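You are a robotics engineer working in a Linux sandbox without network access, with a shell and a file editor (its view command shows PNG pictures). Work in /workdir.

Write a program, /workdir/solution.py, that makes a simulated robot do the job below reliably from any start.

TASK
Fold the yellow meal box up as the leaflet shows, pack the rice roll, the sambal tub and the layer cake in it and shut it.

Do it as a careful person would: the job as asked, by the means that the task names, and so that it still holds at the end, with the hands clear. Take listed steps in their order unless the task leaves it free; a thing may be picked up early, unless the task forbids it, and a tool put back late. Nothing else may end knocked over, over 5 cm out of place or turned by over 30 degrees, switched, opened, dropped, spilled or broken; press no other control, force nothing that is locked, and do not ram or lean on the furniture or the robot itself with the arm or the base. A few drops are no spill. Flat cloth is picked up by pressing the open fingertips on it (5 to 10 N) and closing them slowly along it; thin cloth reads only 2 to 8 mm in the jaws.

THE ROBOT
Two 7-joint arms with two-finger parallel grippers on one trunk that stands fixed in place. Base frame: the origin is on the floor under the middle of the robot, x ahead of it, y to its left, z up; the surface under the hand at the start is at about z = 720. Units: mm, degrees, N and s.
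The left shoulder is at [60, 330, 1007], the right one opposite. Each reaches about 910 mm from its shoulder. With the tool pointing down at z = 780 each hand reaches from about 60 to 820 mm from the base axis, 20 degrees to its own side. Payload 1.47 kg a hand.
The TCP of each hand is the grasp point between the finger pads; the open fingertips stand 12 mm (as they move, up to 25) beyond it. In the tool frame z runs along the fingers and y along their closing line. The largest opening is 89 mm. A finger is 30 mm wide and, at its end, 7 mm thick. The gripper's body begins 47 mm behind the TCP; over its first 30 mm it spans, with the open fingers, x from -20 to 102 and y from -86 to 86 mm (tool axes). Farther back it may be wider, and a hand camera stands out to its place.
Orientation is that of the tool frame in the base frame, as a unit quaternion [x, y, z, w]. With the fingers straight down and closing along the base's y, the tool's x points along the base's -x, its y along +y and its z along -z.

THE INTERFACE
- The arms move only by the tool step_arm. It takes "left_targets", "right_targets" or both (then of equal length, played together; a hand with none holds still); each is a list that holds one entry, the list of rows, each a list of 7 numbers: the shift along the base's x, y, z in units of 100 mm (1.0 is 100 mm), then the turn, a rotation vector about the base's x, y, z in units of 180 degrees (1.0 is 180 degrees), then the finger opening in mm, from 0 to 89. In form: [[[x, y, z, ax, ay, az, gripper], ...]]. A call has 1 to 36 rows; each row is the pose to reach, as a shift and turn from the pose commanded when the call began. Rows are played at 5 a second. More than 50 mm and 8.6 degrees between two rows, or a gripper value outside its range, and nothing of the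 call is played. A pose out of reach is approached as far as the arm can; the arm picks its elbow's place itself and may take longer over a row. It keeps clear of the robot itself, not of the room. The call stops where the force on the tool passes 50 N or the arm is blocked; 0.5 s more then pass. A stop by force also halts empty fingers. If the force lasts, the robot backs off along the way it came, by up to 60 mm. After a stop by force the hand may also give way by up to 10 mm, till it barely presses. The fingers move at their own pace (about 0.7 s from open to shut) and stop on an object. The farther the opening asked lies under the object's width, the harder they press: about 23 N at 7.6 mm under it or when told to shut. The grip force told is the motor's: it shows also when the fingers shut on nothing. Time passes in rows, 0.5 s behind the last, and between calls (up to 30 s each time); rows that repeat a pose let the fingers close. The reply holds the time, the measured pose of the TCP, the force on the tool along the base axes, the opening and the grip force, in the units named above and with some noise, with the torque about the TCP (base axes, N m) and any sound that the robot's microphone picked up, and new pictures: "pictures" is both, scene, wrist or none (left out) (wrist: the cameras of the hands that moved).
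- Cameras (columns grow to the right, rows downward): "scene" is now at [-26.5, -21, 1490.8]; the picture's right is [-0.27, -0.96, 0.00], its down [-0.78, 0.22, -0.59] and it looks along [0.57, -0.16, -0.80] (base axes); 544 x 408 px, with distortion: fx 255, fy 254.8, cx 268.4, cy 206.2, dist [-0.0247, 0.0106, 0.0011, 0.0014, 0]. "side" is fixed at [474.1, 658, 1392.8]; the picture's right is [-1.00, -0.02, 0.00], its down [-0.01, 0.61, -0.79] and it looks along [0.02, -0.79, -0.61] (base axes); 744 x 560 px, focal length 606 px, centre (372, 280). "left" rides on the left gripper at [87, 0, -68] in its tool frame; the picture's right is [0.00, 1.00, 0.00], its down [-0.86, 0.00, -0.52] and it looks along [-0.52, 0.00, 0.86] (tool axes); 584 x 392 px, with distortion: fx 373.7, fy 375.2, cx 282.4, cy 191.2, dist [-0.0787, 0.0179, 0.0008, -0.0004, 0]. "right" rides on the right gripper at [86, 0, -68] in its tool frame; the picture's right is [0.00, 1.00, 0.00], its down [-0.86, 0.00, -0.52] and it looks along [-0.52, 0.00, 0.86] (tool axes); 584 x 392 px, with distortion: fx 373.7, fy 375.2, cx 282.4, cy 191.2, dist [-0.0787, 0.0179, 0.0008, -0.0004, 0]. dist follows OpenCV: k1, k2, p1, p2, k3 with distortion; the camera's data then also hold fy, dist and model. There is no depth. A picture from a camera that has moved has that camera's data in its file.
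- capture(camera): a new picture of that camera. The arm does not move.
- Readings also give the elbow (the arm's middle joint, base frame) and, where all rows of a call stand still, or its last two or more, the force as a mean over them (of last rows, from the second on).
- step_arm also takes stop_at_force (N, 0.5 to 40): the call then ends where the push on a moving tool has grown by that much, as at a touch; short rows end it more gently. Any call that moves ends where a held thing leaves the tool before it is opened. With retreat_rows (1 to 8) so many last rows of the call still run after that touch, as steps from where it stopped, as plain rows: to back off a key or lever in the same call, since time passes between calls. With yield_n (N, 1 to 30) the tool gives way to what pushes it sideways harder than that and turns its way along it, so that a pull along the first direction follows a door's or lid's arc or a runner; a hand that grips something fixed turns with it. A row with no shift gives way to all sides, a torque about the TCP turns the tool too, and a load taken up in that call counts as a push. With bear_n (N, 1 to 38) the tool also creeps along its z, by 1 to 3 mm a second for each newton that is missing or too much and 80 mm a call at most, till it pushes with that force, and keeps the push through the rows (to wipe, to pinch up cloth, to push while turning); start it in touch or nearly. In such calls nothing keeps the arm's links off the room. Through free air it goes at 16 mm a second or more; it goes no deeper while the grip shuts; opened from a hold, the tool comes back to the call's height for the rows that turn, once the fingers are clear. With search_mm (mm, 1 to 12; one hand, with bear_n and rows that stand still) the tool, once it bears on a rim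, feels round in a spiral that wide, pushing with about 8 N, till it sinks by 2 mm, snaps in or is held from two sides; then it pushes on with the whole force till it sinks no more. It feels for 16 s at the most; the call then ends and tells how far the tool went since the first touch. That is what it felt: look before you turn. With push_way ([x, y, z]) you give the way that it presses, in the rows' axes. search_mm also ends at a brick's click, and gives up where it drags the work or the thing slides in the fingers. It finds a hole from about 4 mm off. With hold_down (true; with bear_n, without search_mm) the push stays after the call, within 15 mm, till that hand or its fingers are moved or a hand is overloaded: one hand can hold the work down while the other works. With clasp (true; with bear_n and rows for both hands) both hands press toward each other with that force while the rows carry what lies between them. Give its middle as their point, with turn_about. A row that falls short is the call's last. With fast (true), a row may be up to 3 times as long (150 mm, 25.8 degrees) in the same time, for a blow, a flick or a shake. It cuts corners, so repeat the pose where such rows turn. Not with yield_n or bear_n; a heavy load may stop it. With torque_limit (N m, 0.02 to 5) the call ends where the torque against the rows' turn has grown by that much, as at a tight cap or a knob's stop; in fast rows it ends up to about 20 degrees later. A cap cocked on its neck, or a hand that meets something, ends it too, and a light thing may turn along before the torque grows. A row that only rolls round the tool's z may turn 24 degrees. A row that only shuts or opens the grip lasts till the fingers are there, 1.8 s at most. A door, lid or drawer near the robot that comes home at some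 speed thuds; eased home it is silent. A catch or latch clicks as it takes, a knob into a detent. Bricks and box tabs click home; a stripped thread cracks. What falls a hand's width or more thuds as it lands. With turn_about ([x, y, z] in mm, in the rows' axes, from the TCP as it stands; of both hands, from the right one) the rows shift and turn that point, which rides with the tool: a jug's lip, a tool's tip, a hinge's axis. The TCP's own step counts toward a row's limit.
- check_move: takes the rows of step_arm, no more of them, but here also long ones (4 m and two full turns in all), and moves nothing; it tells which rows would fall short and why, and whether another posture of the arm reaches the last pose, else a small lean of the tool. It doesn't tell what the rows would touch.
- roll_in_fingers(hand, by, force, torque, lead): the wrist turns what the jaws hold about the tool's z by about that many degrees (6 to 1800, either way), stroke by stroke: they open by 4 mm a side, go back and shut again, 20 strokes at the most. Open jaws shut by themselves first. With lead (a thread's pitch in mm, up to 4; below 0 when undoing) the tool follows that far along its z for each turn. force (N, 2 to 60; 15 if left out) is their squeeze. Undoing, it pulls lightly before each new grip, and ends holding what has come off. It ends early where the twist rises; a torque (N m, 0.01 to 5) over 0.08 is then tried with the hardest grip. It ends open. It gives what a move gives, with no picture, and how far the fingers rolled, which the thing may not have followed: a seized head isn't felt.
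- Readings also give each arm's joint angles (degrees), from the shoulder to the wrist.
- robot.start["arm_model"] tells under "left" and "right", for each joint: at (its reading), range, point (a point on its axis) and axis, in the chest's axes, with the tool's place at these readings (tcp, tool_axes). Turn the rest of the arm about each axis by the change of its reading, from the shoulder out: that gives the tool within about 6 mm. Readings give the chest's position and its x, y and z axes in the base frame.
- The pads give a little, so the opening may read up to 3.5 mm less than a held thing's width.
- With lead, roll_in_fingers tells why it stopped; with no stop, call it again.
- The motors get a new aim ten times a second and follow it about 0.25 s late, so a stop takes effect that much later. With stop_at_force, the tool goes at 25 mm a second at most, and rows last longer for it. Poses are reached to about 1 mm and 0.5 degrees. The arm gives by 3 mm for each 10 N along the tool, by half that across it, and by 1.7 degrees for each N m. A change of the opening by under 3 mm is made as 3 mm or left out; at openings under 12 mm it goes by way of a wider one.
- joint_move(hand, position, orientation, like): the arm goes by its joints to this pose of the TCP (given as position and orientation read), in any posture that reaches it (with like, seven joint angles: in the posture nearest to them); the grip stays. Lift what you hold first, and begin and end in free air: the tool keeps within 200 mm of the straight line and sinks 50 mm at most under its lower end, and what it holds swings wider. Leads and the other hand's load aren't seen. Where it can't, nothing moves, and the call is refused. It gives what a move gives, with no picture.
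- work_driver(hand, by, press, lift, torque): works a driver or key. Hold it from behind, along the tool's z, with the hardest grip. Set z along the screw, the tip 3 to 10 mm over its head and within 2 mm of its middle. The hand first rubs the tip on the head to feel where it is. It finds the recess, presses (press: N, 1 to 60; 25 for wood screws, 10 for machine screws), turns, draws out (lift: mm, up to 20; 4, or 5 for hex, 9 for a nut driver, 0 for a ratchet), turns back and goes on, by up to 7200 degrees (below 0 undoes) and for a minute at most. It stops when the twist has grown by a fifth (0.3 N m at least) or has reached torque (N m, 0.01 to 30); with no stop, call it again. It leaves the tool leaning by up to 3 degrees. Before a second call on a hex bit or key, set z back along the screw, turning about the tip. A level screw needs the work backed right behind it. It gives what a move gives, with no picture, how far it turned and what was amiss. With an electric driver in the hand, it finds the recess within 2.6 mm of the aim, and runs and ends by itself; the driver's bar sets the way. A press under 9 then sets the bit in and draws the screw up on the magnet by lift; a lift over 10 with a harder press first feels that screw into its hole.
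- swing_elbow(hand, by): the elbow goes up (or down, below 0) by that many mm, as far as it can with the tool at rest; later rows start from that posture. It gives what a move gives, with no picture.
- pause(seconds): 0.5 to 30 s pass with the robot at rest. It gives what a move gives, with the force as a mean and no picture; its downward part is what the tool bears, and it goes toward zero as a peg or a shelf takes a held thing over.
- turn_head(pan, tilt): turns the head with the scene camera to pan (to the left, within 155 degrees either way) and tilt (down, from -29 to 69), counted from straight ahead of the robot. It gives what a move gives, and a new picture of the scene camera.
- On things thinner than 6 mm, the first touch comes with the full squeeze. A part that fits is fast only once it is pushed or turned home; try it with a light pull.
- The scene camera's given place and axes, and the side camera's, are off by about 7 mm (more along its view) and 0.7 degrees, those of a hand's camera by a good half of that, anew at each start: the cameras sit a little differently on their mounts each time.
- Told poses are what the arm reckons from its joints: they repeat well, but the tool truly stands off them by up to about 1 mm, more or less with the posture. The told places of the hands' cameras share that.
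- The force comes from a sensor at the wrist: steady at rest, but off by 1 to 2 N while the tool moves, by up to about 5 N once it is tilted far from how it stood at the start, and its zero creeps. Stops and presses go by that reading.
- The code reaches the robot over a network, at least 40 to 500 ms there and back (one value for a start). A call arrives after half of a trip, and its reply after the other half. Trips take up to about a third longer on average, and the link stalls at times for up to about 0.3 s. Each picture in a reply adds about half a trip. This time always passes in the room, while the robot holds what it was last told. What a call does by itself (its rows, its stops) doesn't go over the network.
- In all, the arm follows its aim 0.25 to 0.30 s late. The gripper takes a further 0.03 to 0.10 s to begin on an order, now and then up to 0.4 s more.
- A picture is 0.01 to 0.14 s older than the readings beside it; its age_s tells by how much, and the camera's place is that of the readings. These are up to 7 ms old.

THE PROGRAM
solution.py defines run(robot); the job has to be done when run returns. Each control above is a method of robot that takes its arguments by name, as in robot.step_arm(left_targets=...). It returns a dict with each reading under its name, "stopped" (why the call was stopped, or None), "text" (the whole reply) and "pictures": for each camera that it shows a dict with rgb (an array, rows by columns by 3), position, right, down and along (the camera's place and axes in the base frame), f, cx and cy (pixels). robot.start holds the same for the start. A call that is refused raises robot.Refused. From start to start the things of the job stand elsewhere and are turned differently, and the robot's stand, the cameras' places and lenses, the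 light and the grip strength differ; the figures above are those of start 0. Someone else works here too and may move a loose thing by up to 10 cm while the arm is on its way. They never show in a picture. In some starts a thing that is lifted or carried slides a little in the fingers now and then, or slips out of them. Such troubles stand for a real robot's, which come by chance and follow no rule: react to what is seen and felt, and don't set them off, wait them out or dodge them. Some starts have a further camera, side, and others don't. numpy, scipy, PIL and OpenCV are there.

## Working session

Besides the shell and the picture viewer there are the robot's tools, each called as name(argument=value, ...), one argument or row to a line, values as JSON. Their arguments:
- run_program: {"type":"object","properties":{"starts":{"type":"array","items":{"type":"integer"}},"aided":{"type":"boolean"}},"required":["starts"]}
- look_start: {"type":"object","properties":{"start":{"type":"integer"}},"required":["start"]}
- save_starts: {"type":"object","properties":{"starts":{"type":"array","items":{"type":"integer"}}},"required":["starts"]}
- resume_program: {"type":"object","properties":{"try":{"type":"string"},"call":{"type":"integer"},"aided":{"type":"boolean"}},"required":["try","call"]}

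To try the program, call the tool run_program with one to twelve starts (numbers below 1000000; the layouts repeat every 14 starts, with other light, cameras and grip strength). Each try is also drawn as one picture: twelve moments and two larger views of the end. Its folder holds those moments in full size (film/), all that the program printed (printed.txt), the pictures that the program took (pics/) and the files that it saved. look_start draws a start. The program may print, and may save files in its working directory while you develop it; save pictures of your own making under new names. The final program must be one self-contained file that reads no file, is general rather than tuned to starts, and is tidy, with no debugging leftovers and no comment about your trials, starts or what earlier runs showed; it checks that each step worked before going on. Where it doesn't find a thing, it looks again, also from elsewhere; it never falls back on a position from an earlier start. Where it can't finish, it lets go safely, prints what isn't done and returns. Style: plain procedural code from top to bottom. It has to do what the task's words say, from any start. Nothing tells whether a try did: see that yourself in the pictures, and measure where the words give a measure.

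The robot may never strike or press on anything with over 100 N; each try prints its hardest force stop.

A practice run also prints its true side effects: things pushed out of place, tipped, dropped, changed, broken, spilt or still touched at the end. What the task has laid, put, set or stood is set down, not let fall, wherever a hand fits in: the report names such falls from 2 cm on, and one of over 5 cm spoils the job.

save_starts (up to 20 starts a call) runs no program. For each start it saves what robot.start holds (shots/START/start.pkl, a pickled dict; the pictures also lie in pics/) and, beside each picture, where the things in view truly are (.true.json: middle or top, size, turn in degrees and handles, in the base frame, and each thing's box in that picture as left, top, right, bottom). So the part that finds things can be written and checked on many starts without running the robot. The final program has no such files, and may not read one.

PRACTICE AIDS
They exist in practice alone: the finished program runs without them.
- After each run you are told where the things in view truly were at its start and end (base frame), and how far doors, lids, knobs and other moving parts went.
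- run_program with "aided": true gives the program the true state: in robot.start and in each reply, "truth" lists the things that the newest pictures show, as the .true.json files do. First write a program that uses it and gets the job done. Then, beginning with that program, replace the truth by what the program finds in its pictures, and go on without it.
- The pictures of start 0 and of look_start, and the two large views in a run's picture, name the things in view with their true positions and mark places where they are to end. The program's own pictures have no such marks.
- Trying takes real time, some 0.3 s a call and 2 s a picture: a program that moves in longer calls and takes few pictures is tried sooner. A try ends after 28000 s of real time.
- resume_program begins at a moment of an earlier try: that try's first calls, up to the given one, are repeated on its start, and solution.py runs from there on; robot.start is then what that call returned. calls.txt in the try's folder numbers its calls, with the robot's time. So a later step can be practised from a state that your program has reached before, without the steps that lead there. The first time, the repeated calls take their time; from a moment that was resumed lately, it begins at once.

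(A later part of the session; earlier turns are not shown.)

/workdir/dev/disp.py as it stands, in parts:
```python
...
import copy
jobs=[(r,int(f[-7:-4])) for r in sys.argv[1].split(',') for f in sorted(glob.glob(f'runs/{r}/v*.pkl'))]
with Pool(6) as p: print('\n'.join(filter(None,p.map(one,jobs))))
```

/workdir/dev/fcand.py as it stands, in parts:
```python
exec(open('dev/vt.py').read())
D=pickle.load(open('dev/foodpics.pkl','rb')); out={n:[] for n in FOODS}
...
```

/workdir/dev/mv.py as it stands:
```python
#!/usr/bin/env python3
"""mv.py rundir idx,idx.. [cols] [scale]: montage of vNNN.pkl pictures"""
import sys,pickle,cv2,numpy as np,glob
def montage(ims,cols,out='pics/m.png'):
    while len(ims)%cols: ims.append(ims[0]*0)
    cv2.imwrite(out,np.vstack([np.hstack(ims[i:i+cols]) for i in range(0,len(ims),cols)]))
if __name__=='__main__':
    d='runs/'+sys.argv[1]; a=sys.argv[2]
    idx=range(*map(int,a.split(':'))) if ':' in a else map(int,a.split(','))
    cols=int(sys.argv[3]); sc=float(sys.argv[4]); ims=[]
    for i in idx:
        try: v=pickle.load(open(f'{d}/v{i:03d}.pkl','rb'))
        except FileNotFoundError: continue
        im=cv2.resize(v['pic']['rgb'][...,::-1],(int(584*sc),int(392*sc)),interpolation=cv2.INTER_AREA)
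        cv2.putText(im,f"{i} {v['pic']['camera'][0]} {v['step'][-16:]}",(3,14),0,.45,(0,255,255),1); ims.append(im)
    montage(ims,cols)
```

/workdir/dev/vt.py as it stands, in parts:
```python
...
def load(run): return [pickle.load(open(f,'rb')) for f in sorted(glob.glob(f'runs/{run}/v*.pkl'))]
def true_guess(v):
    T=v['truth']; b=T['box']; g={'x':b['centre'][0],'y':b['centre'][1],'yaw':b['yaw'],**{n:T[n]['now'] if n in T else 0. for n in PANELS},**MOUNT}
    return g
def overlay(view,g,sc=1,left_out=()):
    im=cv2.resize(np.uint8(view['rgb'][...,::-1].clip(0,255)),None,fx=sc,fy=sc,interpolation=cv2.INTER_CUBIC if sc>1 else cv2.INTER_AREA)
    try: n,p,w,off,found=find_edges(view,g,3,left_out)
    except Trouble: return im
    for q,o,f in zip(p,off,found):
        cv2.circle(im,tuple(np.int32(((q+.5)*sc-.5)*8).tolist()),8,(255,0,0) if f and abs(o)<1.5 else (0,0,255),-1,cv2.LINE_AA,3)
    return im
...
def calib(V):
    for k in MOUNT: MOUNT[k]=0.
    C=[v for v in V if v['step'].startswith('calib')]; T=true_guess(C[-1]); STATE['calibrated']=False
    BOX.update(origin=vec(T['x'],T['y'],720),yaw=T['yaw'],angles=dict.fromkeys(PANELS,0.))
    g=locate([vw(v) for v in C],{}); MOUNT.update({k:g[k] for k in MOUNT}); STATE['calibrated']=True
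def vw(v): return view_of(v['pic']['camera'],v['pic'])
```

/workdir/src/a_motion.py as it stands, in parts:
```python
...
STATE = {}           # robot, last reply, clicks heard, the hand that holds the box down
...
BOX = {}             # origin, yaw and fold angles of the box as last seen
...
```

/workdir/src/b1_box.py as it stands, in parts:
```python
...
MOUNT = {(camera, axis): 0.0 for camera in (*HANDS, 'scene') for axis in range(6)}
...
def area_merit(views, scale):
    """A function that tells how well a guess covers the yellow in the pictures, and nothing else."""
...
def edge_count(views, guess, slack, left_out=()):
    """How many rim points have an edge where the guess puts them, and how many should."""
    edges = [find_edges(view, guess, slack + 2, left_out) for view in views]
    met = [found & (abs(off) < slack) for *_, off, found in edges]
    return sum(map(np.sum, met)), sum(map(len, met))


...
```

run_program(
  starts=[42,44,45,48,50,53,54,55],
  aided=true,
)

```text
start 42: the program ran to its end; ended at 947 s after 445 calls; force stops 0; side effects: none; picture: runs/065_start42/film.png
truly, at the start (base frame, mm): yellow meal box middle [520.0, -91.0, 721.0], turned -9.0 degrees; rice roll middle [460.0, -404.0, 738.0], turned 74.0 degrees; yellow meal box inside top [520.0, -89.0, 723.0], turned -9.0 degrees; sambal tub middle [532.0, -424.0, 738.0], turned 74.0 degrees; layer cake middle [605.0, -445.0, 738.0], turned 74.0 degrees; yellow meal box left back ear middle [417.0, 29.0, 721.0], turned to 0.0 degrees (shut 90.0, open 0.0); yellow meal box back wall middle [536.0, 14.0, 721.0], turned to -0.0 degrees (shut 90.0, open 0.0); yellow meal box left side middle [401.0, -73.0, 721.0], turned to -0.0 degrees (shut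 90.0, open 0.0); yellow meal box left lid wing middle [444.0, 133.0, 721.0], turned to 0.0 degrees (shut 90.0, open 0.0); yellow meal box lid middle [552.0, 113.0, 721.0], turned to 0.0 degrees (shut 90.0, open 0.0); yellow meal box left front ear middle [385.0, -174.0, 721.0], turned to -0.0 degrees (shut 90.0, open 0.0); yellow meal box front wall middle [504.0, -195.0, 721.0], turned to -0.0 degrees (shut 90.0, open 0.0); yellow meal box right back ear middle [655.0, -8.0, 721.0], turned to 0.0 degrees (shut 90.0, open 0.0); yellow meal box right side middle [639.0, -109.0, 721.0], turned to -0.0 degrees (shut 90.0, open 0.0); yellow meal box wall top middle [499.0, -227.0, 721.0], turned to -0.0 degrees (shut 90.0, open 0.0); yellow meal box right lid wing middle [660.0, 100.0, 721.0], turned to 0.0 degrees (shut 90.0, open 0.0)
truly, at the end (base frame, mm): yellow meal box middle [504.0, -64.0, 721.0], turned -14.0 degrees; rice roll middle [475.0, -57.0, 737.0], turned -104.0 degrees; yellow meal box inside top [504.0, -62.0, 723.0], turned -14.0 degrees; sambal tub middle [547.0, -37.0, 737.0], turned 15.0 degrees; layer cake middle [532.0, -98.0, 737.0], turned -104.0 degrees; yellow meal box right lid wing middle [587.0, -80.0, 755.0], turned to 97.0 degrees (shut 90.0, open 0.0); yellow meal box right side middle [592.0, -86.0, 751.0], turned to 91.1 degrees (shut 90.0, open 0.0); yellow meal box right front ear middle [546.0, -150.0, 750.0], turned to 89.6 degrees (shut 90.0, open 0.0); yellow meal box lid middle [505.0, -57.0, 777.0], turned to 94.0 degrees (shut 90.0, open 0.0); yellow meal box right back ear middle [581.0, -9.0, 750.0], turned to 91.6 degrees (shut 90.0, open 0.0); yellow meal box wall top middle [486.0, -135.0, 780.0], turned to 88.2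 degrees (shut 90.0, open 0.0); yellow meal box lid flap middle [488.0, -127.0, 750.0], turned to 85.9 degrees (shut 90.0, open 0.0); yellow meal box inner wall middle [487.0, -132.0, 751.0], turned to 91.1 degrees (shut 90.0, open 0.0); yellow meal box front wall middle [485.0, -139.0, 751.0], turned to 89.5 degrees (shut 90.0, open 0.0); yellow meal box back wall middle [522.0, 11.0, 751.0], turned to 88.0 degrees (shut 90.0, open 0.0); yellow meal box left back ear middle [461.0, 21.0, 750.0], turned to 91.2 degrees (shut 90.0, open 0.0)
truly, parts that move: yellow meal box left back ear turns from 90 (shut) to 0 (open) degrees: 0 at the start, -50.6 to 156.4 on the way, 91.2 at the end; yellow meal box back wall turns from 90 (shut) to 0 (open) degrees: -0 at the start, -0.2 to 90.5 on the way, 88 at the end; yellow meal box left side turns from 90 (shut) to 0 (open) degrees: -0 at the start, -0 to 152.6 on the way, 90.7 at the end; yellow meal box left lid wing turns from 90 (shut) to 0 (open) degrees: 0 at the start, 0 to 158.8 on the way, 93.3 at the end; yellow meal box lid turns from 90 (shut) to 0 (open) degrees: 0 at the start, -0.7 to 94 on the way, 94 at the end; yellow meal box left front ear turns from 90 (shut) to 0 (open) degrees: -0 at the start, -50.6 to 158.7 on the way, 89.6 at the end; yellow meal box front wall turns from 90 (shut) to 0 (open) degrees: -0 at the start, -0.4 to 90.5 on the way, 89.5 at the end; yellow meal box right back ear turns from 90 (shut) to 0 (open) degrees: 0 at the start, -68 to 157 on the way, 91.6 at the end
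Trying to fold in the front ears: the right front ear jams
The box is folded, packed and shut.

start 44: the program ran to its end; ended at 783 s after 400 calls; force stops 0; side effects: none; picture: runs/065_start44/film.png
truly, at the start (base frame, mm): yellow meal box middle [517.0, -142.0, 721.0], turned -12.0 degrees; rice roll middle [458.0, -441.0, 738.0], turned 91.0 degrees; yellow meal box inside top [517.0, -141.0, 723.0], turned -12.0 degrees; sambal tub middle [533.0, -439.0, 738.0], turned 91.0 degrees; layer cake middle [607.0, -437.0, 738.0], turned 91.0 degrees; yellow meal box left back ear middle [421.0, -16.0, 721.0], turned to 0.0 degrees (shut 90.0, open 0.0); yellow meal box left side middle [399.0, -117.0, 721.0], turned to -0.0 degrees (shut 90.0, open 0.0); serving tray middle [533.0, -439.0, 725.0], turned 91.0 degrees; yellow meal box inner wall middle [481.0, -308.0, 721.0], turned to -0.0 degrees (shut 90.0, open 0.0); yellow meal box back wall middle [539.0, -39.0, 721.0], turned to -0.0 degrees (shut 90.0, open 0.0); yellow meal box left lid wing middle [455.0, 86.0, 721.0], turned to 0.0 degrees (shut 90.0, open 0.0); yellow meal box left front ear middle [377.0, -217.0, 721.0], turned to -0.0 degrees (shut 90.0, open 0.0); yellow meal box wall top middle [487.0, -277.0, 721.0], turned to -0.0 degrees (shut 90.0, open 0.0); yellow meal box front wall middle [494.0, -246.0, 721.0], turned to -0.0 degrees (shut 90.0, open 0.0); yellow meal box lid middle [561.0, 59.0, 721.0], turned to 0.0 degrees (shut 90.0, open 0.0); yellow meal box right back ear middle [656.0, -68.0, 721.0], turned to 0.0 degrees (shut 90.0, open 0.0)
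truly, at the end (base frame, mm): yellow meal box middle [503.0, -65.0, 721.0], turned -14.0 degrees; rice roll middle [472.0, -60.0, 737.0], turned -104.0 degrees; yellow meal box inside top [503.0, -63.0, 723.0], turned -14.0 degrees; sambal tub middle [545.0, -39.0, 737.0], turned 16.0 degrees; layer cake middle [530.0, -99.0, 737.0], turned -104.0 degrees; yellow meal box right lid wing middle [586.0, -81.0, 754.0], turned to 96.8 degrees (shut 90.0, open 0.0); yellow meal box right side middle [591.0, -87.0, 751.0], turned to 91.3 degrees (shut 90.0, open 0.0); yellow meal box right front ear middle [544.0, -151.0, 750.0], turned to 89.6 degrees (shut 90.0, open 0.0); yellow meal box lid middle [504.0, -58.0, 776.0], turned to 94.4 degrees (shut 90.0, open 0.0); yellow meal box right back ear middle [580.0, -10.0, 750.0], turned to 90.7 degrees (shut 90.0, open 0.0); yellow meal box wall top middle [485.0, -136.0, 780.0], turned to 88.8 degrees (shut 90.0, open 0.0); yellow meal box inner wall middle [486.0, -132.0, 751.0], turned to 90.5 degrees (shut 90.0, open 0.0); yellow meal box lid flap middle [487.0, -128.0, 749.0], turned to 85.5 degrees (shut 90.0, open 0.0); yellow meal box front wall middle [484.0, -139.0, 751.0], turned to 89.5 degrees (shut 90.0, open 0.0); yellow meal box back wall middle [522.0, 10.0, 751.0], turned to 88.0 degrees (shut 90.0, open 0.0); yellow meal box left back ear middle [461.0, 21.0, 750.0], turned to 90.7 degrees (shut 90.0, open 0.0)
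truly, parts that move: yellow meal box left back ear turns from 90 (shut) to 0 (open) degrees: 0 at the start, -50.8 to 156.9 on the way, 90.7 at the end; yellow meal box left side turns from 90 (shut) to 0 (open) degrees: -0 at the start, -0 to 152.6 on the way, 90.5 at the end; yellow meal box inner wall turns from 90 (shut) to 0 (open) degrees: -0 at the start, -0 to 109.2 on the way, 90.5 at the end; yellow meal box back wall turns from 90 (shut) to 0 (open) degrees: -0 at the start, -0.2 to 90.5 on the way, 88 at the end; yellow meal box left lid wing turns from 90 (shut) to 0 (open) degrees: 0 at the start, 0 to 157.6 on the way, 92.2 at the end; yellow meal box left front ear turns from 90 (shut) to 0 (open) degrees: -0 at the start, -50.9 to 159.7 on the way, 89.6 at the end; yellow meal box wall top turns from 90 (shut) to 0 (open) degrees: -0 at the start, -0 to 98.2 on the way, 88.8 at the end; yellow meal box front wall turns from 90 (shut) to 0 (open) degrees: -0 at the start, -0.6 to 90.5 on the way, 89.5 at the end
The box is folded, packed and shut.

start 45: the program ran to its end; ended at 919 s after 410 calls; force stops 0; side effects: none; picture: runs/065_start45/film.png
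truly, at the start (base frame, mm): yellow meal box middle [544.0, -16.0, 721.0], turned 5.0 degrees; rice roll middle [539.0, -304.0, 738.0], turned 25.0 degrees; yellow meal box inside top [544.0, -14.0, 723.0], turned 5.0 degrees; sambal tub middle [571.0, -372.0, 738.0], turned 25.0 degrees; layer cake middle [603.0, -440.0, 738.0], turned 25.0 degrees; yellow meal box left side middle [424.0, -26.0, 721.0], turned to -0.0 degrees (shut 90.0, open 0.0); yellow meal box left back ear middle [416.0, 76.0, 721.0], turned to 0.0 degrees (shut 90.0, open 0.0); yellow meal box back wall middle [535.0, 89.0, 721.0], turned to -0.0 degrees (shut 90.0, open 0.0); yellow meal box left front ear middle [433.0, -129.0, 721.0], turned to -0.0 degrees (shut 90.0, open 0.0); yellow meal box front wall middle [553.0, -122.0, 721.0], turned to -0.0 degrees (shut 90.0, open 0.0); yellow meal box wall top middle [556.0, -154.0, 721.0], turned to -0.0 degrees (shut 90.0, open 0.0); yellow meal box left lid wing middle [418.0, 183.0, 721.0], turned to 0.0 degrees (shut 90.0, open 0.0); yellow meal box right side middle [665.0, -6.0, 721.0], turned to -0.0 degrees (shut 90.0, open 0.0); yellow meal box inner wall middle [559.0, -186.0, 721.0], turned to -0.0 degrees (shut 90.0, open 0.0); yellow meal box lid middle [527.0, 189.0, 721.0], turned to 0.0 degrees (shut 90.0, open 0.0); yellow meal box right back ear middle [656.0, 96.0, 721.0], turned to 0.0 degrees (shut 90.0, open 0.0)
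truly, at the end (base frame, mm): yellow meal box middle [501.0, -64.0, 721.0], turned -14.0 degrees; rice roll middle [470.0, -60.0, 737.0], turned -104.0 degrees; yellow meal box inside top [502.0, -62.0, 723.0], turned -14.0 degrees; sambal tub middle [544.0, -35.0, 737.0], turned -34.0 degrees; layer cake middle [529.0, -96.0, 737.0], turned -104.0 degrees; yellow meal box right lid wing middle [584.0, -80.0, 756.0], turned to 97.4 degrees (shut 90.0, open 0.0); yellow meal box right side middle [590.0, -86.0, 751.0], turned to 91.2 degrees (shut 90.0, open 0.0); yellow meal box right front ear middle [543.0, -150.0, 750.0], turned to 89.6 degrees (shut 90.0, open 0.0); yellow meal box lid middle [503.0, -57.0, 778.0], turned to 93.0 degrees (shut 90.0, open 0.0); yellow meal box right back ear middle [579.0, -8.0, 750.0], turned to 91.8 degrees (shut 90.0, open 0.0); yellow meal box wall top middle [484.0, -135.0, 780.0], turned to 89.0 degrees (shut 90.0, open 0.0); yellow meal box lid flap middle [486.0, -127.0, 753.0], turned to 86.9 degrees (shut 90.0, open 0.0); yellow meal box inner wall middle [485.0, -131.0, 751.0], turned to 90.3 degrees (shut 90.0, open 0.0); yellow meal box front wall middle [483.0, -138.0, 751.0], turned to 89.5 degrees (shut 90.0, open 0.0); yellow meal box back wall middle [520.0, 12.0, 751.0], turned to 88.0 degrees (shut 90.0, open 0.0); yellow meal box left back ear middle [459.0, 22.0, 750.0], turned to 91.5 degrees (shut 90.0, open 0.0)
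truly, parts that move: yellow meal box left side turns from 90 (shut) to 0 (open) degrees: -0 at the start, -0 to 153.5 on the way, 91.2 at the end; yellow meal box left back ear turns from 90 (shut) to 0 (open) degrees: 0 at the start, -53.8 to 157.1 on the way, 91.5 at the end; yellow meal box back wall turns from 90 (shut) to 0 (open) degrees: -0 at the start, -0.4 to 90.5 on the way, 88 at the end; yellow meal box left front ear turns from 90 (shut) to 0 (open) degrees: -0 at the start, -53.8 to 158.4 on the way, 89.6 at the end; yellow meal box front wall turns from 90 (shut) to 0 (open) degrees: -0 at the start, -0.3 to 90.5 on the way, 89.5 at the end; yellow meal box wall top turns from 90 (shut) to 0 (open) degrees: -0 at the start, -0 to 98.7 on the way, 89 at the end; yellow meal box left lid wing turns from 90 (shut) to 0 (open) degrees: 0 at the start, 0 to 159 on the way, 93.5 at the end; yellow meal box right side turns from 90 (shut) to 0 (open) degrees: -0 at the start, -0 to 157.4 on the way, 91.2 at the end
The box is folded, packed and shut.

start 48: the program ran to its end; ended at 1112 s after 534 calls; force stops 0; side effects: none; picture: runs/065_start48/film.png
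truly, at the start (base frame, mm): yellow meal box middle [622.0, -18.0, 721.0], turned -11.0 degrees; rice roll middle [495.0, -417.0, 738.0], turned 139.0 degrees; yellow meal box inside top [623.0, -17.0, 723.0], turned -11.0 degrees; sambal tub middle [544.0, -361.0, 738.0], turned 139.0 degrees; layer cake middle [594.0, -304.0, 738.0], turned 139.0 degrees; serving tray middle [544.0, -361.0, 725.0], turned 139.0 degrees; yellow meal box left side middle [504.0, 5.0, 721.0], turned to -0.0 degrees (shut 90.0, open 0.0); yellow meal box left back ear middle [523.0, 105.0, 721.0], turned to 0.0 degrees (shut 90.0, open 0.0); yellow meal box left front ear middle [485.0, -96.0, 721.0], turned to -0.0 degrees (shut 90.0, open 0.0); yellow meal box left lid wing middle [555.0, 208.0, 721.0], turned to 0.0 degrees (shut 90.0, open 0.0); yellow meal box back wall middle [642.0, 86.0, 721.0], turned to -0.0 degrees (shut 90.0, open 0.0); yellow meal box front wall middle [602.0, -122.0, 721.0], turned to -0.0 degrees (shut 90.0, open 0.0); yellow meal box wall top middle [596.0, -154.0, 721.0], turned to -0.0 degrees (shut 90.0, open 0.0); yellow meal box inner wall middle [590.0, -185.0, 721.0], turned to 0.0 degrees (shut 90.0, open 0.0)
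truly, at the end (base frame, mm): yellow meal box middle [502.0, -65.0, 721.0], turned -14.0 degrees; rice roll middle [470.0, -62.0, 737.0], turned 76.0 degrees; yellow meal box inside top [503.0, -63.0, 723.0], turned -14.0 degrees; sambal tub middle [544.0, -40.0, 737.0], turned 80.0 degrees; layer cake middle [528.0, -100.0, 737.0], turned 76.0 degrees; yellow meal box right side middle [590.0, -87.0, 751.0], turned to 91.3 degrees (shut 90.0, open 0.0); yellow meal box right lid wing middle [585.0, -81.0, 754.0], turned to 97.1 degrees (shut 90.0, open 0.0); yellow meal box right front ear middle [544.0, -151.0, 750.0], turned to 89.6 degrees (shut 90.0, open 0.0); yellow meal box lid middle [504.0, -58.0, 776.0], turned to 94.6 degrees (shut 90.0, open 0.0); yellow meal box right back ear middle [580.0, -9.0, 750.0], turned to 89.8 degrees (shut 90.0, open 0.0); yellow meal box wall top middle [484.0, -136.0, 780.0], turned to 89.5 degrees (shut 90.0, open 0.0); yellow meal box inner wall middle [485.0, -132.0, 751.0], turned to 89.8 degrees (shut 90.0, open 0.0); yellow meal box lid flap middle [486.0, -128.0, 748.0], turned to 85.2 degrees (shut 90.0, open 0.0); yellow meal box front wall middle [483.0, -139.0, 751.0], turned to 89.5 degrees (shut 90.0, open 0.0); yellow meal box back wall middle [521.0, 10.0, 751.0], turned to 88.0 degrees (shut 90.0, open 0.0); yellow meal box left back ear middle [460.0, 21.0, 750.0], turned to 90.1 degrees (shut 90.0, open 0.0)
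truly, parts that move: yellow meal box left side turns from 90 (shut) to 0 (open) degrees: -0 at the start, -0 to 153 on the way, 91 at the end; yellow meal box left back ear turns from 90 (shut) to 0 (open) degrees: 0 at the start, -52.2 to 158.9 on the way, 90.1 at the end; yellow meal box left front ear turns from 90 (shut) to 0 (open) degrees: -0 at the start, -52.3 to 160.2 on the way, 89.6 at the end; yellow meal box left lid wing turns from 90 (shut) to 0 (open) degrees: 0 at the start, 0 to 160.5 on the way, 94.2 at the end; yellow meal box back wall turns from 90 (shut) to 0 (open) degrees: -0 at the start, -0.3 to 90.5 on the way, 88 at the end; yellow meal box front wall turns from 90 (shut) to 0 (open) degrees: -0 at the start, -0.6 to 90.5 on the way, 89.5 at the end; yellow meal box wall top turns from 90 (shut) to 0 (open) degrees: -0 at the start, -0 to 98.5 on the way, 89.5 at the end; yellow meal box inner wall turns from 90 (shut) to 0 (open) degrees: 0 at the start, 0 to 108.5 on the way, 89.8 at the end
Trying to fold in the front ears: the left front ear jams
Trying to fold in the front ears: stopped in row 9 (right hand): the arm was blocked (forearm on something outside); the commanded pose is now the measured one
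Trying to shut the lid: the lid stands ajar
Trying to shut the lid: the lid stands ajar
The box is folded, packed and shut.

start 50: the program ran to its end; ended at 901 s after 431 calls; force stops 0; side effects: none; picture: runs/065_start50/film.png
truly, at the start (base frame, mm): yellow meal box middle [483.0, -181.0, 721.0], turned 38.0 degrees; rice roll middle [411.0, -526.0, 738.0], turned 99.0 degrees; yellow meal box inside top [482.0, -179.0, 723.0], turned 38.0 degrees; sambal tub middle [485.0, -513.0, 738.0], turned 99.0 degrees; layer cake middle [559.0, -501.0, 738.0], turned 99.0 degrees; yellow meal box back wall middle [419.0, -97.0, 721.0], turned to -0.0 degrees (shut 90.0, open 0.0); yellow meal box right back ear middle [516.0, -26.0, 721.0], turned to 0.0 degrees (shut 90.0, open 0.0); yellow meal box lid middle [357.0, -18.0, 721.0], turned to -0.0 degrees (shut 90.0, open 0.0); yellow meal box right side middle [579.0, -107.0, 721.0], turned to -0.0 degrees (shut 90.0, open 0.0); yellow meal box right lid wing middle [441.0, 52.0, 721.0], turned to 0.0 degrees (shut 90.0, open 0.0); yellow meal box left back ear middle [325.0, -174.0, 721.0], turned to 0.0 degrees (shut 90.0, open 0.0); yellow meal box left lid wing middle [269.0, -82.0, 721.0], turned to 0.0 degrees (shut 90.0, open 0.0); yellow meal box left side middle [388.0, -255.0, 721.0], turned to 0.0 degrees (shut 90.0, open 0.0); yellow meal box lid flap middle [298.0, 58.0, 721.0], turned to 0.0 degrees (shut 90.0, open 0.0); yellow meal box front wall middle [548.0, -264.0, 721.0], turned to -0.0 degrees (shut 90.0, open 0.0); yellow meal box right front ear middle [642.0, -188.0, 721.0], turned to -0.0 degrees (shut 90.0, open 0.0)
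truly, at the end (base frame, mm): yellow meal box middle [502.0, -68.0, 721.0], turned -14.0 degrees; rice roll middle [473.0, -60.0, 737.0], turned -104.0 degrees; yellow meal box inside top [503.0, -66.0, 723.0], turned -14.0 degrees; sambal tub middle [544.0, -38.0, 737.0], turned 11.0 degrees; layer cake middle [530.0, -98.0, 737.0], turned -104.0 degrees; yellow meal box right lid wing middle [585.0, -85.0, 757.0], turned to 97.3 degrees (shut 90.0, open 0.0); yellow meal box right side middle [590.0, -90.0, 751.0], turned to 91.3 degrees (shut 90.0, open 0.0); yellow meal box right front ear middle [544.0, -154.0, 750.0], turned to 89.6 degrees (shut 90.0, open 0.0); yellow meal box lid middle [504.0, -61.0, 779.0], turned to 92.7 degrees (shut 90.0, open 0.0); yellow meal box right back ear middle [580.0, -13.0, 750.0], turned to 91.7 degrees (shut 90.0, open 0.0); yellow meal box wall top middle [484.0, -139.0, 780.0], turned to 89.0 degrees (shut 90.0, open 0.0); yellow meal box lid flap middle [486.0, -131.0, 753.0], turned to 87.2 degrees (shut 90.0, open 0.0); yellow meal box inner wall middle [485.0, -136.0, 751.0], turned to 90.3 degrees (shut 90.0, open 0.0); yellow meal box front wall middle [484.0, -143.0, 751.0], turned to 89.5 degrees (shut 90.0, open 0.0); yellow meal box back wall middle [521.0, 7.0, 751.0], turned to 88.0 degrees (shut 90.0, open 0.0); yellow meal box left back ear middle [460.0, 17.0, 750.0], turned to 91.5 degrees (shut 90.0, open 0.0)
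truly, parts that move: yellow meal box back wall turns from 90 (shut) to 0 (open) degrees: -0 at the start, -0.2 to 90.5 on the way, 88 at the end; yellow meal box right back ear turns from 90 (shut) to 0 (open) degrees: 0 at the start, -65.6 to 156.2 on the way, 91.7 at the end; yellow meal box lid turns from 90 (shut) to 0 (open) degrees: -0 at the start, -0.5 to 92.7 on the way, 92.7 at the end; yellow meal box right side turns from 90 (shut) to 0 (open) degrees: -0 at the start, -0 to 157.2 on the way, 91.3 at the end; yellow meal box right lid wing turns from 90 (shut) to 0 (open) degrees: 0 at the start, 0 to 165.2 on the way, 97.3 at the end; yellow meal box left back ear turns from 90 (shut) to 0 (open) degrees: 0 at the start, -53.4 to 156.3 on the way, 91.5 at the end; yellow meal box left lid wing turns from 90 (shut) to 0 (open) degrees: 0 at the start, 0 to 161.1 on the way, 94.6 at the end; yellow meal box left side turns from 90 (shut) to 0 (open) degrees: 0 at the start, 0 to 153.4 on the way, 91.2 at the end
The box is folded, packed and shut.

start 53: the program ran to its end; ended at 939 s after 424 calls; force stops 0; side effects: none; picture: runs/065_start53/film.png
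truly, at the start (base frame, mm): yellow meal box middle [642.0, -91.0, 721.0], turned 33.0 degrees; rice roll middle [668.0, -381.0, 738.0], turned -79.0 degrees; yellow meal box inside top [641.0, -90.0, 723.0], turned 33.0 degrees; sambal tub middle [594.0, -394.0, 738.0], turned -79.0 degrees; layer cake middle [521.0, -408.0, 738.0], turned -79.0 degrees; yellow meal box left lid wing middle [436.0, 24.0, 721.0], turned to 0.0 degrees (shut 90.0, open 0.0); yellow meal box lid middle [529.0, 81.0, 721.0], turned to -0.0 degrees (shut 90.0, open 0.0); yellow meal box left back ear middle [485.0, -72.0, 721.0], turned to 0.0 degrees (shut 90.0, open 0.0); yellow meal box lid flap middle [476.0, 161.0, 721.0], turned to 0.0 degrees (shut 90.0, open 0.0); yellow meal box back wall middle [584.0, -3.0, 721.0], turned to -0.0 degrees (shut 90.0, open 0.0); serving tray middle [594.0, -394.0, 725.0], turned -79.0 degrees; yellow meal box right lid wing middle [618.0, 144.0, 721.0], turned to 0.0 degrees (shut 90.0, open 0.0); yellow meal box left front ear middle [598.0, -243.0, 721.0], turned to -0.0 degrees (shut 90.0, open 0.0); yellow meal box left side middle [541.0, -158.0, 721.0], turned to 0.0 degrees (shut 90.0, open 0.0); yellow meal box right back ear middle [686.0, 61.0, 721.0], turned to 0.0 degrees (shut 90.0, open 0.0); yellow meal box right side middle [743.0, -25.0, 721.0], turned to -0.0 degrees (shut 90.0, open 0.0)
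truly, at the end (base frame, mm): yellow meal box middle [502.0, -61.0, 721.0], turned -14.0 degrees; rice roll middle [472.0, -52.0, 737.0], turned 76.0 degrees; yellow meal box inside top [502.0, -60.0, 723.0], turned -14.0 degrees; sambal tub middle [544.0, -33.0, 737.0], turned -153.0 degrees; layer cake middle [529.0, -91.0, 737.0], turned 76.0 degrees; yellow meal box right lid wing middle [585.0, -78.0, 757.0], turned to 97.2 degrees (shut 90.0, open 0.0); yellow meal box right side middle [590.0, -84.0, 751.0], turned to 91.3 degrees (shut 90.0, open 0.0); yellow meal box right front ear middle [543.0, -148.0, 750.0], turned to 89.6 degrees (shut 90.0, open 0.0); yellow meal box lid middle [504.0, -55.0, 779.0], turned to 92.6 degrees (shut 90.0, open 0.0); yellow meal box right back ear middle [580.0, -6.0, 750.0], turned to 91.1 degrees (shut 90.0, open 0.0); yellow meal box wall top middle [484.0, -133.0, 780.0], turned to 89.1 degrees (shut 90.0, open 0.0); yellow meal box lid flap middle [486.0, -125.0, 754.0], turned to 87.2 degrees (shut 90.0, open 0.0); yellow meal box inner wall middle [485.0, -129.0, 751.0], turned to 90.2 degrees (shut 90.0, open 0.0); yellow meal box front wall middle [483.0, -136.0, 751.0], turned to 89.5 degrees (shut 90.0, open 0.0); yellow meal box back wall middle [521.0, 14.0, 751.0], turned to 87.9 degrees (shut 90.0, open 0.0); yellow meal box left back ear middle [460.0, 24.0, 750.0], turned to 91.2 degrees (shut 90.0, open 0.0)
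truly, parts that move: yellow meal box left lid wing turns from 90 (shut) to 0 (open) degrees: 0 at the start, 0 to 160.2 on the way, 94.2 at the end; yellow meal box lid turns from 90 (shut) to 0 (open) degrees: -0 at the start, -0.7 to 92.6 on the way, 92.6 at the end; yellow meal box left back ear turns from 90 (shut) to 0 (open) degrees: 0 at the start, -52.1 to 157.3 on the way, 91.2 at the end; yellow meal box lid flap turns from 90 (shut) to 0 (open) degrees: 0 at the start, 0 to 113.3 on the way, 87.2 at the end; yellow meal box back wall turns from 90 (shut) to 0 (open) degrees: -0 at the start, -0.2 to 90.5 on the way, 87.9 at the end; yellow meal box right lid wing turns from 90 (shut) to 0 (open) degrees: 0 at the start, 0 to 164.9 on the way, 97.2 at the end; yellow meal box left front ear turns from 90 (shut) to 0 (open) degrees: -0 at the start, -52.1 to 162.7 on the way, 89.6 at the end; yellow meal box left side turns from 90 (shut) to 0 (open) degrees: 0 at the start, 0 to 153 on the way, 91 at the end
The box is folded, packed and shut.

start 54: the program ran to its end; ended at 833 s after 434 calls; force stops 0; side effects: none; picture: runs/065_start54/film.png
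truly, at the start (base frame, mm): yellow meal box middle [522.0, -188.0, 721.0], turned 8.0 degrees; rice roll middle [475.0, -584.0, 738.0], turned 100.0 degrees; yellow meal box inside top [522.0, -186.0, 723.0], turned 8.0 degrees; sambal tub middle [549.0, -570.0, 738.0], turned 100.0 degrees; layer cake middle [623.0, -557.0, 738.0], turned 100.0 degrees; yellow meal box left lid wing middle [385.0, 4.0, 721.0], turned to 0.0 degrees (shut 90.0, open 0.0); yellow meal box left back ear middle [388.0, -103.0, 721.0], turned to 0.0 degrees (shut 90.0, open 0.0); yellow meal box lid middle [494.0, 16.0, 721.0], turned to 0.0 degrees (shut 90.0, open 0.0); yellow meal box back wall middle [507.0, -83.0, 721.0], turned to -0.0 degrees (shut 90.0, open 0.0); serving tray middle [549.0, -570.0, 725.0], turned 100.0 degrees; yellow meal box left side middle [402.0, -205.0, 721.0], turned to -0.0 degrees (shut 90.0, open 0.0); yellow meal box lid flap middle [480.0, 111.0, 721.0], turned to 0.0 degrees (shut 90.0, open 0.0); yellow meal box inner wall middle [545.0, -357.0, 721.0], turned to 0.0 degrees (shut 90.0, open 0.0); yellow meal box left front ear middle [417.0, -306.0, 721.0], turned to -0.0 degrees (shut 90.0, open 0.0); yellow meal box right lid wing middle [601.0, 34.0, 721.0], turned to 0.0 degrees (shut 90.0, open 0.0); yellow meal box wall top middle [541.0, -325.0, 721.0], turned to -0.0 degrees (shut 90.0, open 0.0)
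truly, at the end (base frame, mm): yellow meal box middle [503.0, -61.0, 721.0], turned -14.0 degrees; rice roll middle [472.0, -59.0, 737.0], turned -104.0 degrees; yellow meal box inside top [503.0, -60.0, 723.0], turned -14.0 degrees; sambal tub middle [544.0, -35.0, 737.0], turned 27.0 degrees; layer cake middle [529.0, -97.0, 737.0], turned -104.0 degrees; yellow meal box right lid wing middle [586.0, -77.0, 755.0], turned to 96.9 degrees (shut 90.0, open 0.0); yellow meal box right side middle [591.0, -83.0, 751.0], turned to 91.2 degrees (shut 90.0, open 0.0); yellow meal box right front ear middle [545.0, -147.0, 750.0], turned to 89.6 degrees (shut 90.0, open 0.0); yellow meal box lid middle [505.0, -54.0, 777.0], turned to 93.9 degrees (shut 90.0, open 0.0); yellow meal box right back ear middle [580.0, -6.0, 750.0], turned to 91.2 degrees (shut 90.0, open 0.0); yellow meal box wall top middle [485.0, -133.0, 780.0], turned to 89.4 degrees (shut 90.0, open 0.0); yellow meal box lid flap middle [487.0, -124.0, 750.0], turned to 86.0 degrees (shut 90.0, open 0.0); yellow meal box inner wall middle [486.0, -129.0, 751.0], turned to 89.9 degrees (shut 90.0, open 0.0); yellow meal box front wall middle [484.0, -136.0, 751.0], turned to 89.5 degrees (shut 90.0, open 0.0); yellow meal box back wall middle [522.0, 14.0, 751.0], turned to 88.0 degrees (shut 90.0, open 0.0); yellow meal box left back ear middle [461.0, 24.0, 750.0], turned to 91.3 degrees (shut 90.0, open 0.0)
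truly, parts that move: yellow meal box left lid wing turns from 90 (shut) to 0 (open) degrees: 0 at the start, 0 to 160.2 on the way, 94.1 at the end; yellow meal box left back ear turns from 90 (shut) to 0 (open) degrees: 0 at the start, -54.1 to 156.6 on the way, 91.3 at the end; yellow meal box lid turns from 90 (shut) to 0 (open) degrees: 0 at the start, -0.4 to 93.9 on the way, 93.9 at the end; yellow meal box back wall turns from 90 (shut) to 0 (open) degrees: -0 at the start, -1 to 90.5 on the way, 88 at the end; yellow meal box left side turns from 90 (shut) to 0 (open) degrees: -0 at the start, -0 to 153.6 on the way, 91.2 at the end; yellow meal box lid flap turns from 90 (shut) to 0 (open) degrees: 0 at the start, 0 to 111.6 on the way, 86 at the end; yellow meal box inner wall turns from 90 (shut) to 0 (open) degrees: 0 at the start, 0 to 108.5 on the way, 89.9 at the end; yellow meal box left front ear turns from 90 (shut) to 0 (open) degrees: -0 at the start, -54.1 to 160.8 on the way, 89.6 at the end
The box is folded, packed and shut.

start 55: the program ran to its end; ended at 984 s after 423 calls; force stops 0; side effects: none; picture: runs/065_start55/film.png
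truly, at the start (base frame, mm): yellow meal box middle [466.0, -213.0, 721.0], turned 12.0 degrees; rice roll middle [574.0, -623.0, 738.0], turned -95.0 degrees; yellow meal box inside top [466.0, -211.0, 723.0], turned 12.0 degrees; sambal tub middle [499.0, -616.0, 738.0], turned -95.0 degrees; layer cake middle [424.0, -610.0, 738.0], turned -95.0 degrees; yellow meal box left front ear middle [369.0, -337.0, 721.0], turned to -0.0 degrees (shut 90.0, open 0.0); yellow meal box lid middle [425.0, -11.0, 721.0], turned to -0.0 degrees (shut 90.0, open 0.0); yellow meal box left lid wing middle [317.0, -29.0, 721.0], turned to 0.0 degrees (shut 90.0, open 0.0); yellow meal box inner wall middle [500.0, -379.0, 721.0], turned to -0.0 degrees (shut 90.0, open 0.0); yellow meal box back wall middle [445.0, -109.0, 721.0], turned to -0.0 degrees (shut 90.0, open 0.0); serving tray middle [499.0, -616.0, 725.0], turned -95.0 degrees; yellow meal box wall top middle [494.0, -348.0, 721.0], turned to -0.0 degrees (shut 90.0, open 0.0); yellow meal box left back ear middle [328.0, -136.0, 721.0], turned to 0.0 degrees (shut 90.0, open 0.0); yellow meal box lid flap middle [406.0, 83.0, 721.0], turned to -0.0 degrees (shut 90.0, open 0.0); yellow meal box front wall middle [487.0, -316.0, 721.0], turned to -0.0 degrees (shut 90.0, open 0.0); yellow meal box right lid wing middle [531.0, 14.0, 721.0], turned to 0.0 degrees (shut 90.0, open 0.0)
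truly, at the end (base frame, mm): yellow meal box middle [504.0, -83.0, 721.0], turned -14.0 degrees; rice roll middle [474.0, -77.0, 737.0], turned 75.0 degrees; yellow meal box inside top [504.0, -82.0, 723.0], turned -14.0 degrees; sambal tub middle [547.0, -56.0, 737.0], turned -154.0 degrees; layer cake middle [531.0, -118.0, 737.0], turned 75.0 degrees; yellow meal box right lid wing middle [586.0, -100.0, 756.0], turned to 97.6 degrees (shut 90.0, open 0.0); yellow meal box right side middle [592.0, -106.0, 751.0], turned to 91.3 degrees (shut 90.0, open 0.0); yellow meal box right front ear middle [545.0, -170.0, 750.0], turned to 89.6 degrees (shut 90.0, open 0.0); yellow meal box lid middle [505.0, -77.0, 778.0], turned to 93.4 degrees (shut 90.0, open 0.0); yellow meal box right back ear middle [581.0, -29.0, 750.0], turned to 91.7 degrees (shut 90.0, open 0.0); yellow meal box wall top middle [485.0, -154.0, 780.0], turned to 88.7 degrees (shut 90.0, open 0.0); yellow meal box lid flap middle [487.0, -146.0, 751.0], turned to 86.5 degrees (shut 90.0, open 0.0); yellow meal box inner wall middle [486.0, -151.0, 751.0], turned to 90.6 degrees (shut 90.0, open 0.0); yellow meal box front wall middle [485.0, -158.0, 751.0], turned to 89.5 degrees (shut 90.0, open 0.0); yellow meal box back wall middle [523.0, -8.0, 751.0], turned to 88.0 degrees (shut 90.0, open 0.0); yellow meal box left back ear middle [462.0, 2.0, 750.0], turned to 91.7 degrees (shut 90.0, open 0.0)
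truly, parts that move: yellow meal box left front ear turns from 90 (shut) to 0 (open) degrees: -0 at the start, -55.6 to 160.1 on the way, 89.6 at the end; yellow meal box lid turns from 90 (shut) to 0 (open) degrees: -0 at the start, -0.2 to 93.4 on the way, 93.4 at the end; yellow meal box left lid wing turns from 90 (shut) to 0 (open) degrees: 0 at the start, 0 to 162.6 on the way, 95.8 at the end; yellow meal box inner wall turns from 90 (shut) to 0 (open) degrees: -0 at the start, -0 to 108.9 on the way, 90.6 at the end; yellow meal box back wall turns from 90 (shut) to 0 (open) degrees: -0 at the start, -0.7 to 90.5 on the way, 88 at the end; yellow meal box wall top turns from 90 (shut) to 0 (open) degrees: -0 at the start, -0 to 97.9 on the way, 88.7 at the end; yellow meal box left back ear turns from 90 (shut) to 0 (open) degrees: 0 at the start, -55.5 to 157.4 on the way, 91.7 at the end; yellow meal box lid flap turns from 90 (shut) to 0 (open) degrees: -0 at the start, -0 to 112 on the way, 86.5 at the end
The box is folded, packed and shut.
```

```bash
cd /workdir; for r in 42 48; do sed -n '/== fold in the front ears/,/== fold in the back/p' runs/065_start$r/trace.txt | grep -B1 -A1 -E "stopped" | sed -E 's/ l\[[^ ]* / /; s/(Lbe|Rbe)=-?[0-9]+ //g' | cut -c1-190; done; n=$(grep "forearm" runs/065_start48/trace.txt | cut -d' ' -f1); for k in $(seq $((n-16)) $n); do grep -E "^$k " runs/065_start48/q.txt | cut -d']' -f3-4 | sed "s/^/$k $(grep -E "^$k " runs/065_start48/trace.txt | cut -d' ' -f3)/"; done; grep "shut the lid" runs/065_start48/looks.txt; grep -h "shut the lid" runs/06[05]_*/looks.txt | grep Lid= | cut -d' ' -f5- | tr '\n' '|'
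```

```text
92 196s travel<fold_ear r[160,-123,22]F[0,0,0]g24/0 Ls=90 Rs=93 Lfe=-26 Rfe=-37 box=[0, 0, 1],0.4,0  
93 201s fold_ear<fold_ears r[81,-115,25]F[0,0,0]g50/0 Ls=90 Rs=95 Lfe=-26 Rfe=15 T=1 I=1 box=[-23, 14, 2],-6.6,0  stopped in row 15 (right hand): the force on the tool changed by as much as 
94 203s fold_ear<fold_ears r[159,-125,22]F[0,0,0]g24/0 Ls=90 Rs=93 Lfe=-26 Rfe=4 T=1 I=1 box=[-23, 14, 2],-6.6,0  
104 227s travel<fold_ear r[-158,-123,22]F[0,0,0]g24/0 Ls=90 Rs=92 Lfe=-27 Rfe=91 box=[0, -1, 1],0.0,0  
105 232s fold_ear<fold_ears r[-72,-104,21]F[-1,0,0]g50/0 Ls=95 Rs=92 Lfe=18 Rfe=91 T=1 I=1 box=[29, 21, 2],8.0,0  stopped in row 17 (right hand): the force on the tool changed by as much as 
106 235s fold_ear<fold_ears r[-161,-124,22]F[0,0,0]g24/0 Ls=90 Rs=92 Lfe=12 Rfe=91 T=1 I=1 box=[30, 21, 2],8.0,0  
--
111 241s lift_hands<find_box r[-160,-124,125]F[0,0,0]g34/0 Ls=90 Rs=92 Lfe=12 Rfe=91 T=1 I=1 box=[30, 21, 2],8.0,0  
112 243s travel<find_box r[-63,-279,256]F[0,0,0]g89/0 Ls=90 Rs=92 Lfe=12 Rfe=91 T=1 I=1 box=[30, 21, 2],8.0,0  stopped in row 9 (right hand): the arm was blocked (forearm on something outsid
113 244s lift_hands<let_go r[-62,-280,256]F[0,0,0]g89/0 Ls=90 Rs=92 Lfe=12 Rfe=91 T=1 I=1 box=[30, 21, 2],8.0,0  
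96 fold_ear<fold_ears [40.6, 40.7, -12.2, 94.7, 10.9, 45.7, 127.6] [242.1, -189.1, 1196.0
97 fold_ear<fold_ears [41.5, 39.4, -12.2, 96.8, 10.7, 45.0, 128.2] [235.9, -189.2, 1201.0
98 fold_ear<fold_ears [41.1, 40.7, -12.1, 94.3, 10.8, 46.1, 128.2] [240.0, -186.8, 1196.0
99 pause<fold_ear [41.1, 40.7, -12.2, 94.4, 10.8, 46.1, 128.2] [240.0, -186.8, 1196.0
100 fold_ear<fold_ears [44.0, 36.4, -12.5, 100.3, 10.3, 44.4, 130.3] [223.0, -189.0, 1212.0
101 fold_ear<fold_ears [44.8, 30.9, -13.7, 99.5, 8.8, 50.6, 131.2] [207.1, -202.0, 1231.8
102 travel<fold_ears [46.0, 9.0, -17.0, 124.9, 3.3, 46.5, 130.9] [137.0, -272.0, 1288.0
104 travel<fold_ear [54.9, 9.9, -6.4, 143.9, 2.1, 26.3, 150.6] [122.9, -250.0, 1287.1
105 fold_ear<fold_ears [73.5, 22.8, -31.9, 129.7, 17.5, 32.5, 133.3] [129.9, -189.9, 1259.9
106 fold_ear<fold_ears [81.9, 11.2, -31.9, 144.2, 14.0, 26.9, 142.0] [102.0, -234.0, 1286.0
107 grip<let_go [81.9, 11.2, -31.9, 144.2, 14.0, 26.9, 142.0] [102.0, -234.0, 1286.0
108 lift_hands<let_go [81.9, 11.2, -31.9, 144.2, 14.0, 26.9, 142.0] [102.0, -234.0, 1286.0
109 lift_hands<let_go [82.8, -7.2, -34.5, 140.8, -5.3, 45.0, 156.4] [90.0, -327.1, 1303.0
111 lift_hands<find_box [82.8, -7.1, -34.4, 140.7, -5.2, 45.2, 156.3] [90.0, -327.1, 1303.0
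112 travel<find_box [71.9, -36.6, -42.4, 137.0, -24.4, 73.1, 138.9] [49.1, -477.1, 1265.0
v71 shut the lid sup83/210 sh1 e-0.3,1.6,-0.1 0.3s
v72 shut the lid sup90/155 sh2 e-0.9,1.1,-0.4 Lid=81(95) 0.5s
v74 shut the lid sup56/214 sh5 e0.9,2.4,-0.3 0.3s
v75 shut the lid sup88/152 sh3 e-0.4,1.0,-0.3 Lid=78(95) 0.5s
v77 shut the lid sup54/218 sh5 e0.9,1.7,-0.3 0.3s
v78 shut the lid sup90/151 sh3 e-0.4,1.2,-0.2 Lid=93(95) 0.5s
sup95/102 sh2 e0.4,-0.7,-0.4 Lid=93(93) 0.5s|sup84/156 sh4 e0.6,-1.8,0.5 Lid=94(93) 1.3s|sup90/160 sh5 e0.3,-0.3,-0.3 Lid=94(93) 0.5s|sup90/156 sh4 e-1.2,-2.0,0.2 Lid=108(94) 0.5s|sup90/155 sh4 e0.5,-1.3,0.3 Lid=93(93) 0.5s|sup90/154 sh4 e-1.7,-1.6,-0.3 Lid=94(94) 0.6s|sup87/156 sh3 e-0.0,-0.1,0.2 Lid=94(94) 0.5s|sup88/150 sh2 e-0.2,0.1,-0.0 Lid=94(94) 0.5s|sup89/155 sh4 e-0.6,0.3,-0.4 Lid=94(94) 0.5s|sup90/154 sh6 e0.2,-1.5,0.0 Lid=94(93) 0.5s|sup90/155 sh2 e-0.9,1.1,-0.4 Lid=81(95) 0.5s|sup88/152 sh3 e-0.4,1.0,-0.3 Lid=78(95) 0.5s|sup90/151 sh3 e-0.4,1.2,-0.2 Lid=93(95) 0.5s|sup91/158 sh4 e0.7,0.2,0.0 Lid=93(93) 0.5s|sup90/154 sh5 e0.0,-0.9,-0.2 Lid=99(93) 0.5s|sup89/157 sh3 e0.8,-1.6,0.1 Lid=94(94) 0.5s|sup91/155 sh4 e-0.8,-1.8,-0.7 Lid=94(93) 0.5s|
```

```bash
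cd /workdir; python3 - <<'E'
exec(open('dev/vt.py').read())
ims=[]
for r,i in (('065_start48',72),('065_start53',None)):
    f=f'runs/{r}/v{i:03d}.pkl' if i else sorted(glob.glob(f'runs/{r}/v*.pkl'))[-1]
    v=pickle.load(open(f,'rb')); BOX.update(v['box']); MOUNT.update(v['mount']); STATE['calibrated']=True; view=vw(v); g=true_guess(v); ims.append(overlay(view,g))
    area=area_merit([view],2); print([(a,edge_count([view],{**g,'lid':a},2.5),round(area({**g,'lid':a})-area(g))) for a in (70,78,84,88,93,99,108)])
montage(ims,2)
E
```

```text
[(70, (np.int64(101), 132), -295), (78, (np.int64(115), 149), 0), (84, (np.int64(115), 148), 0), (88, (np.int64(115), 148), 0), (93, (np.int64(118), 148), 0), (99, (np.int64(118), 147), 0), (108, (np.int64(118), 147), 0)]
[(70, (np.int64(125), 142), 3), (78, (np.int64(141), 159), 0), (84, (np.int64(141), 158), 0), (88, (np.int64(141), 158), 0), (93, (np.int64(143), 159), 0), (99, (np.int64(141), 156), 0), (108, (np.int64(142), 156), 2)]
```

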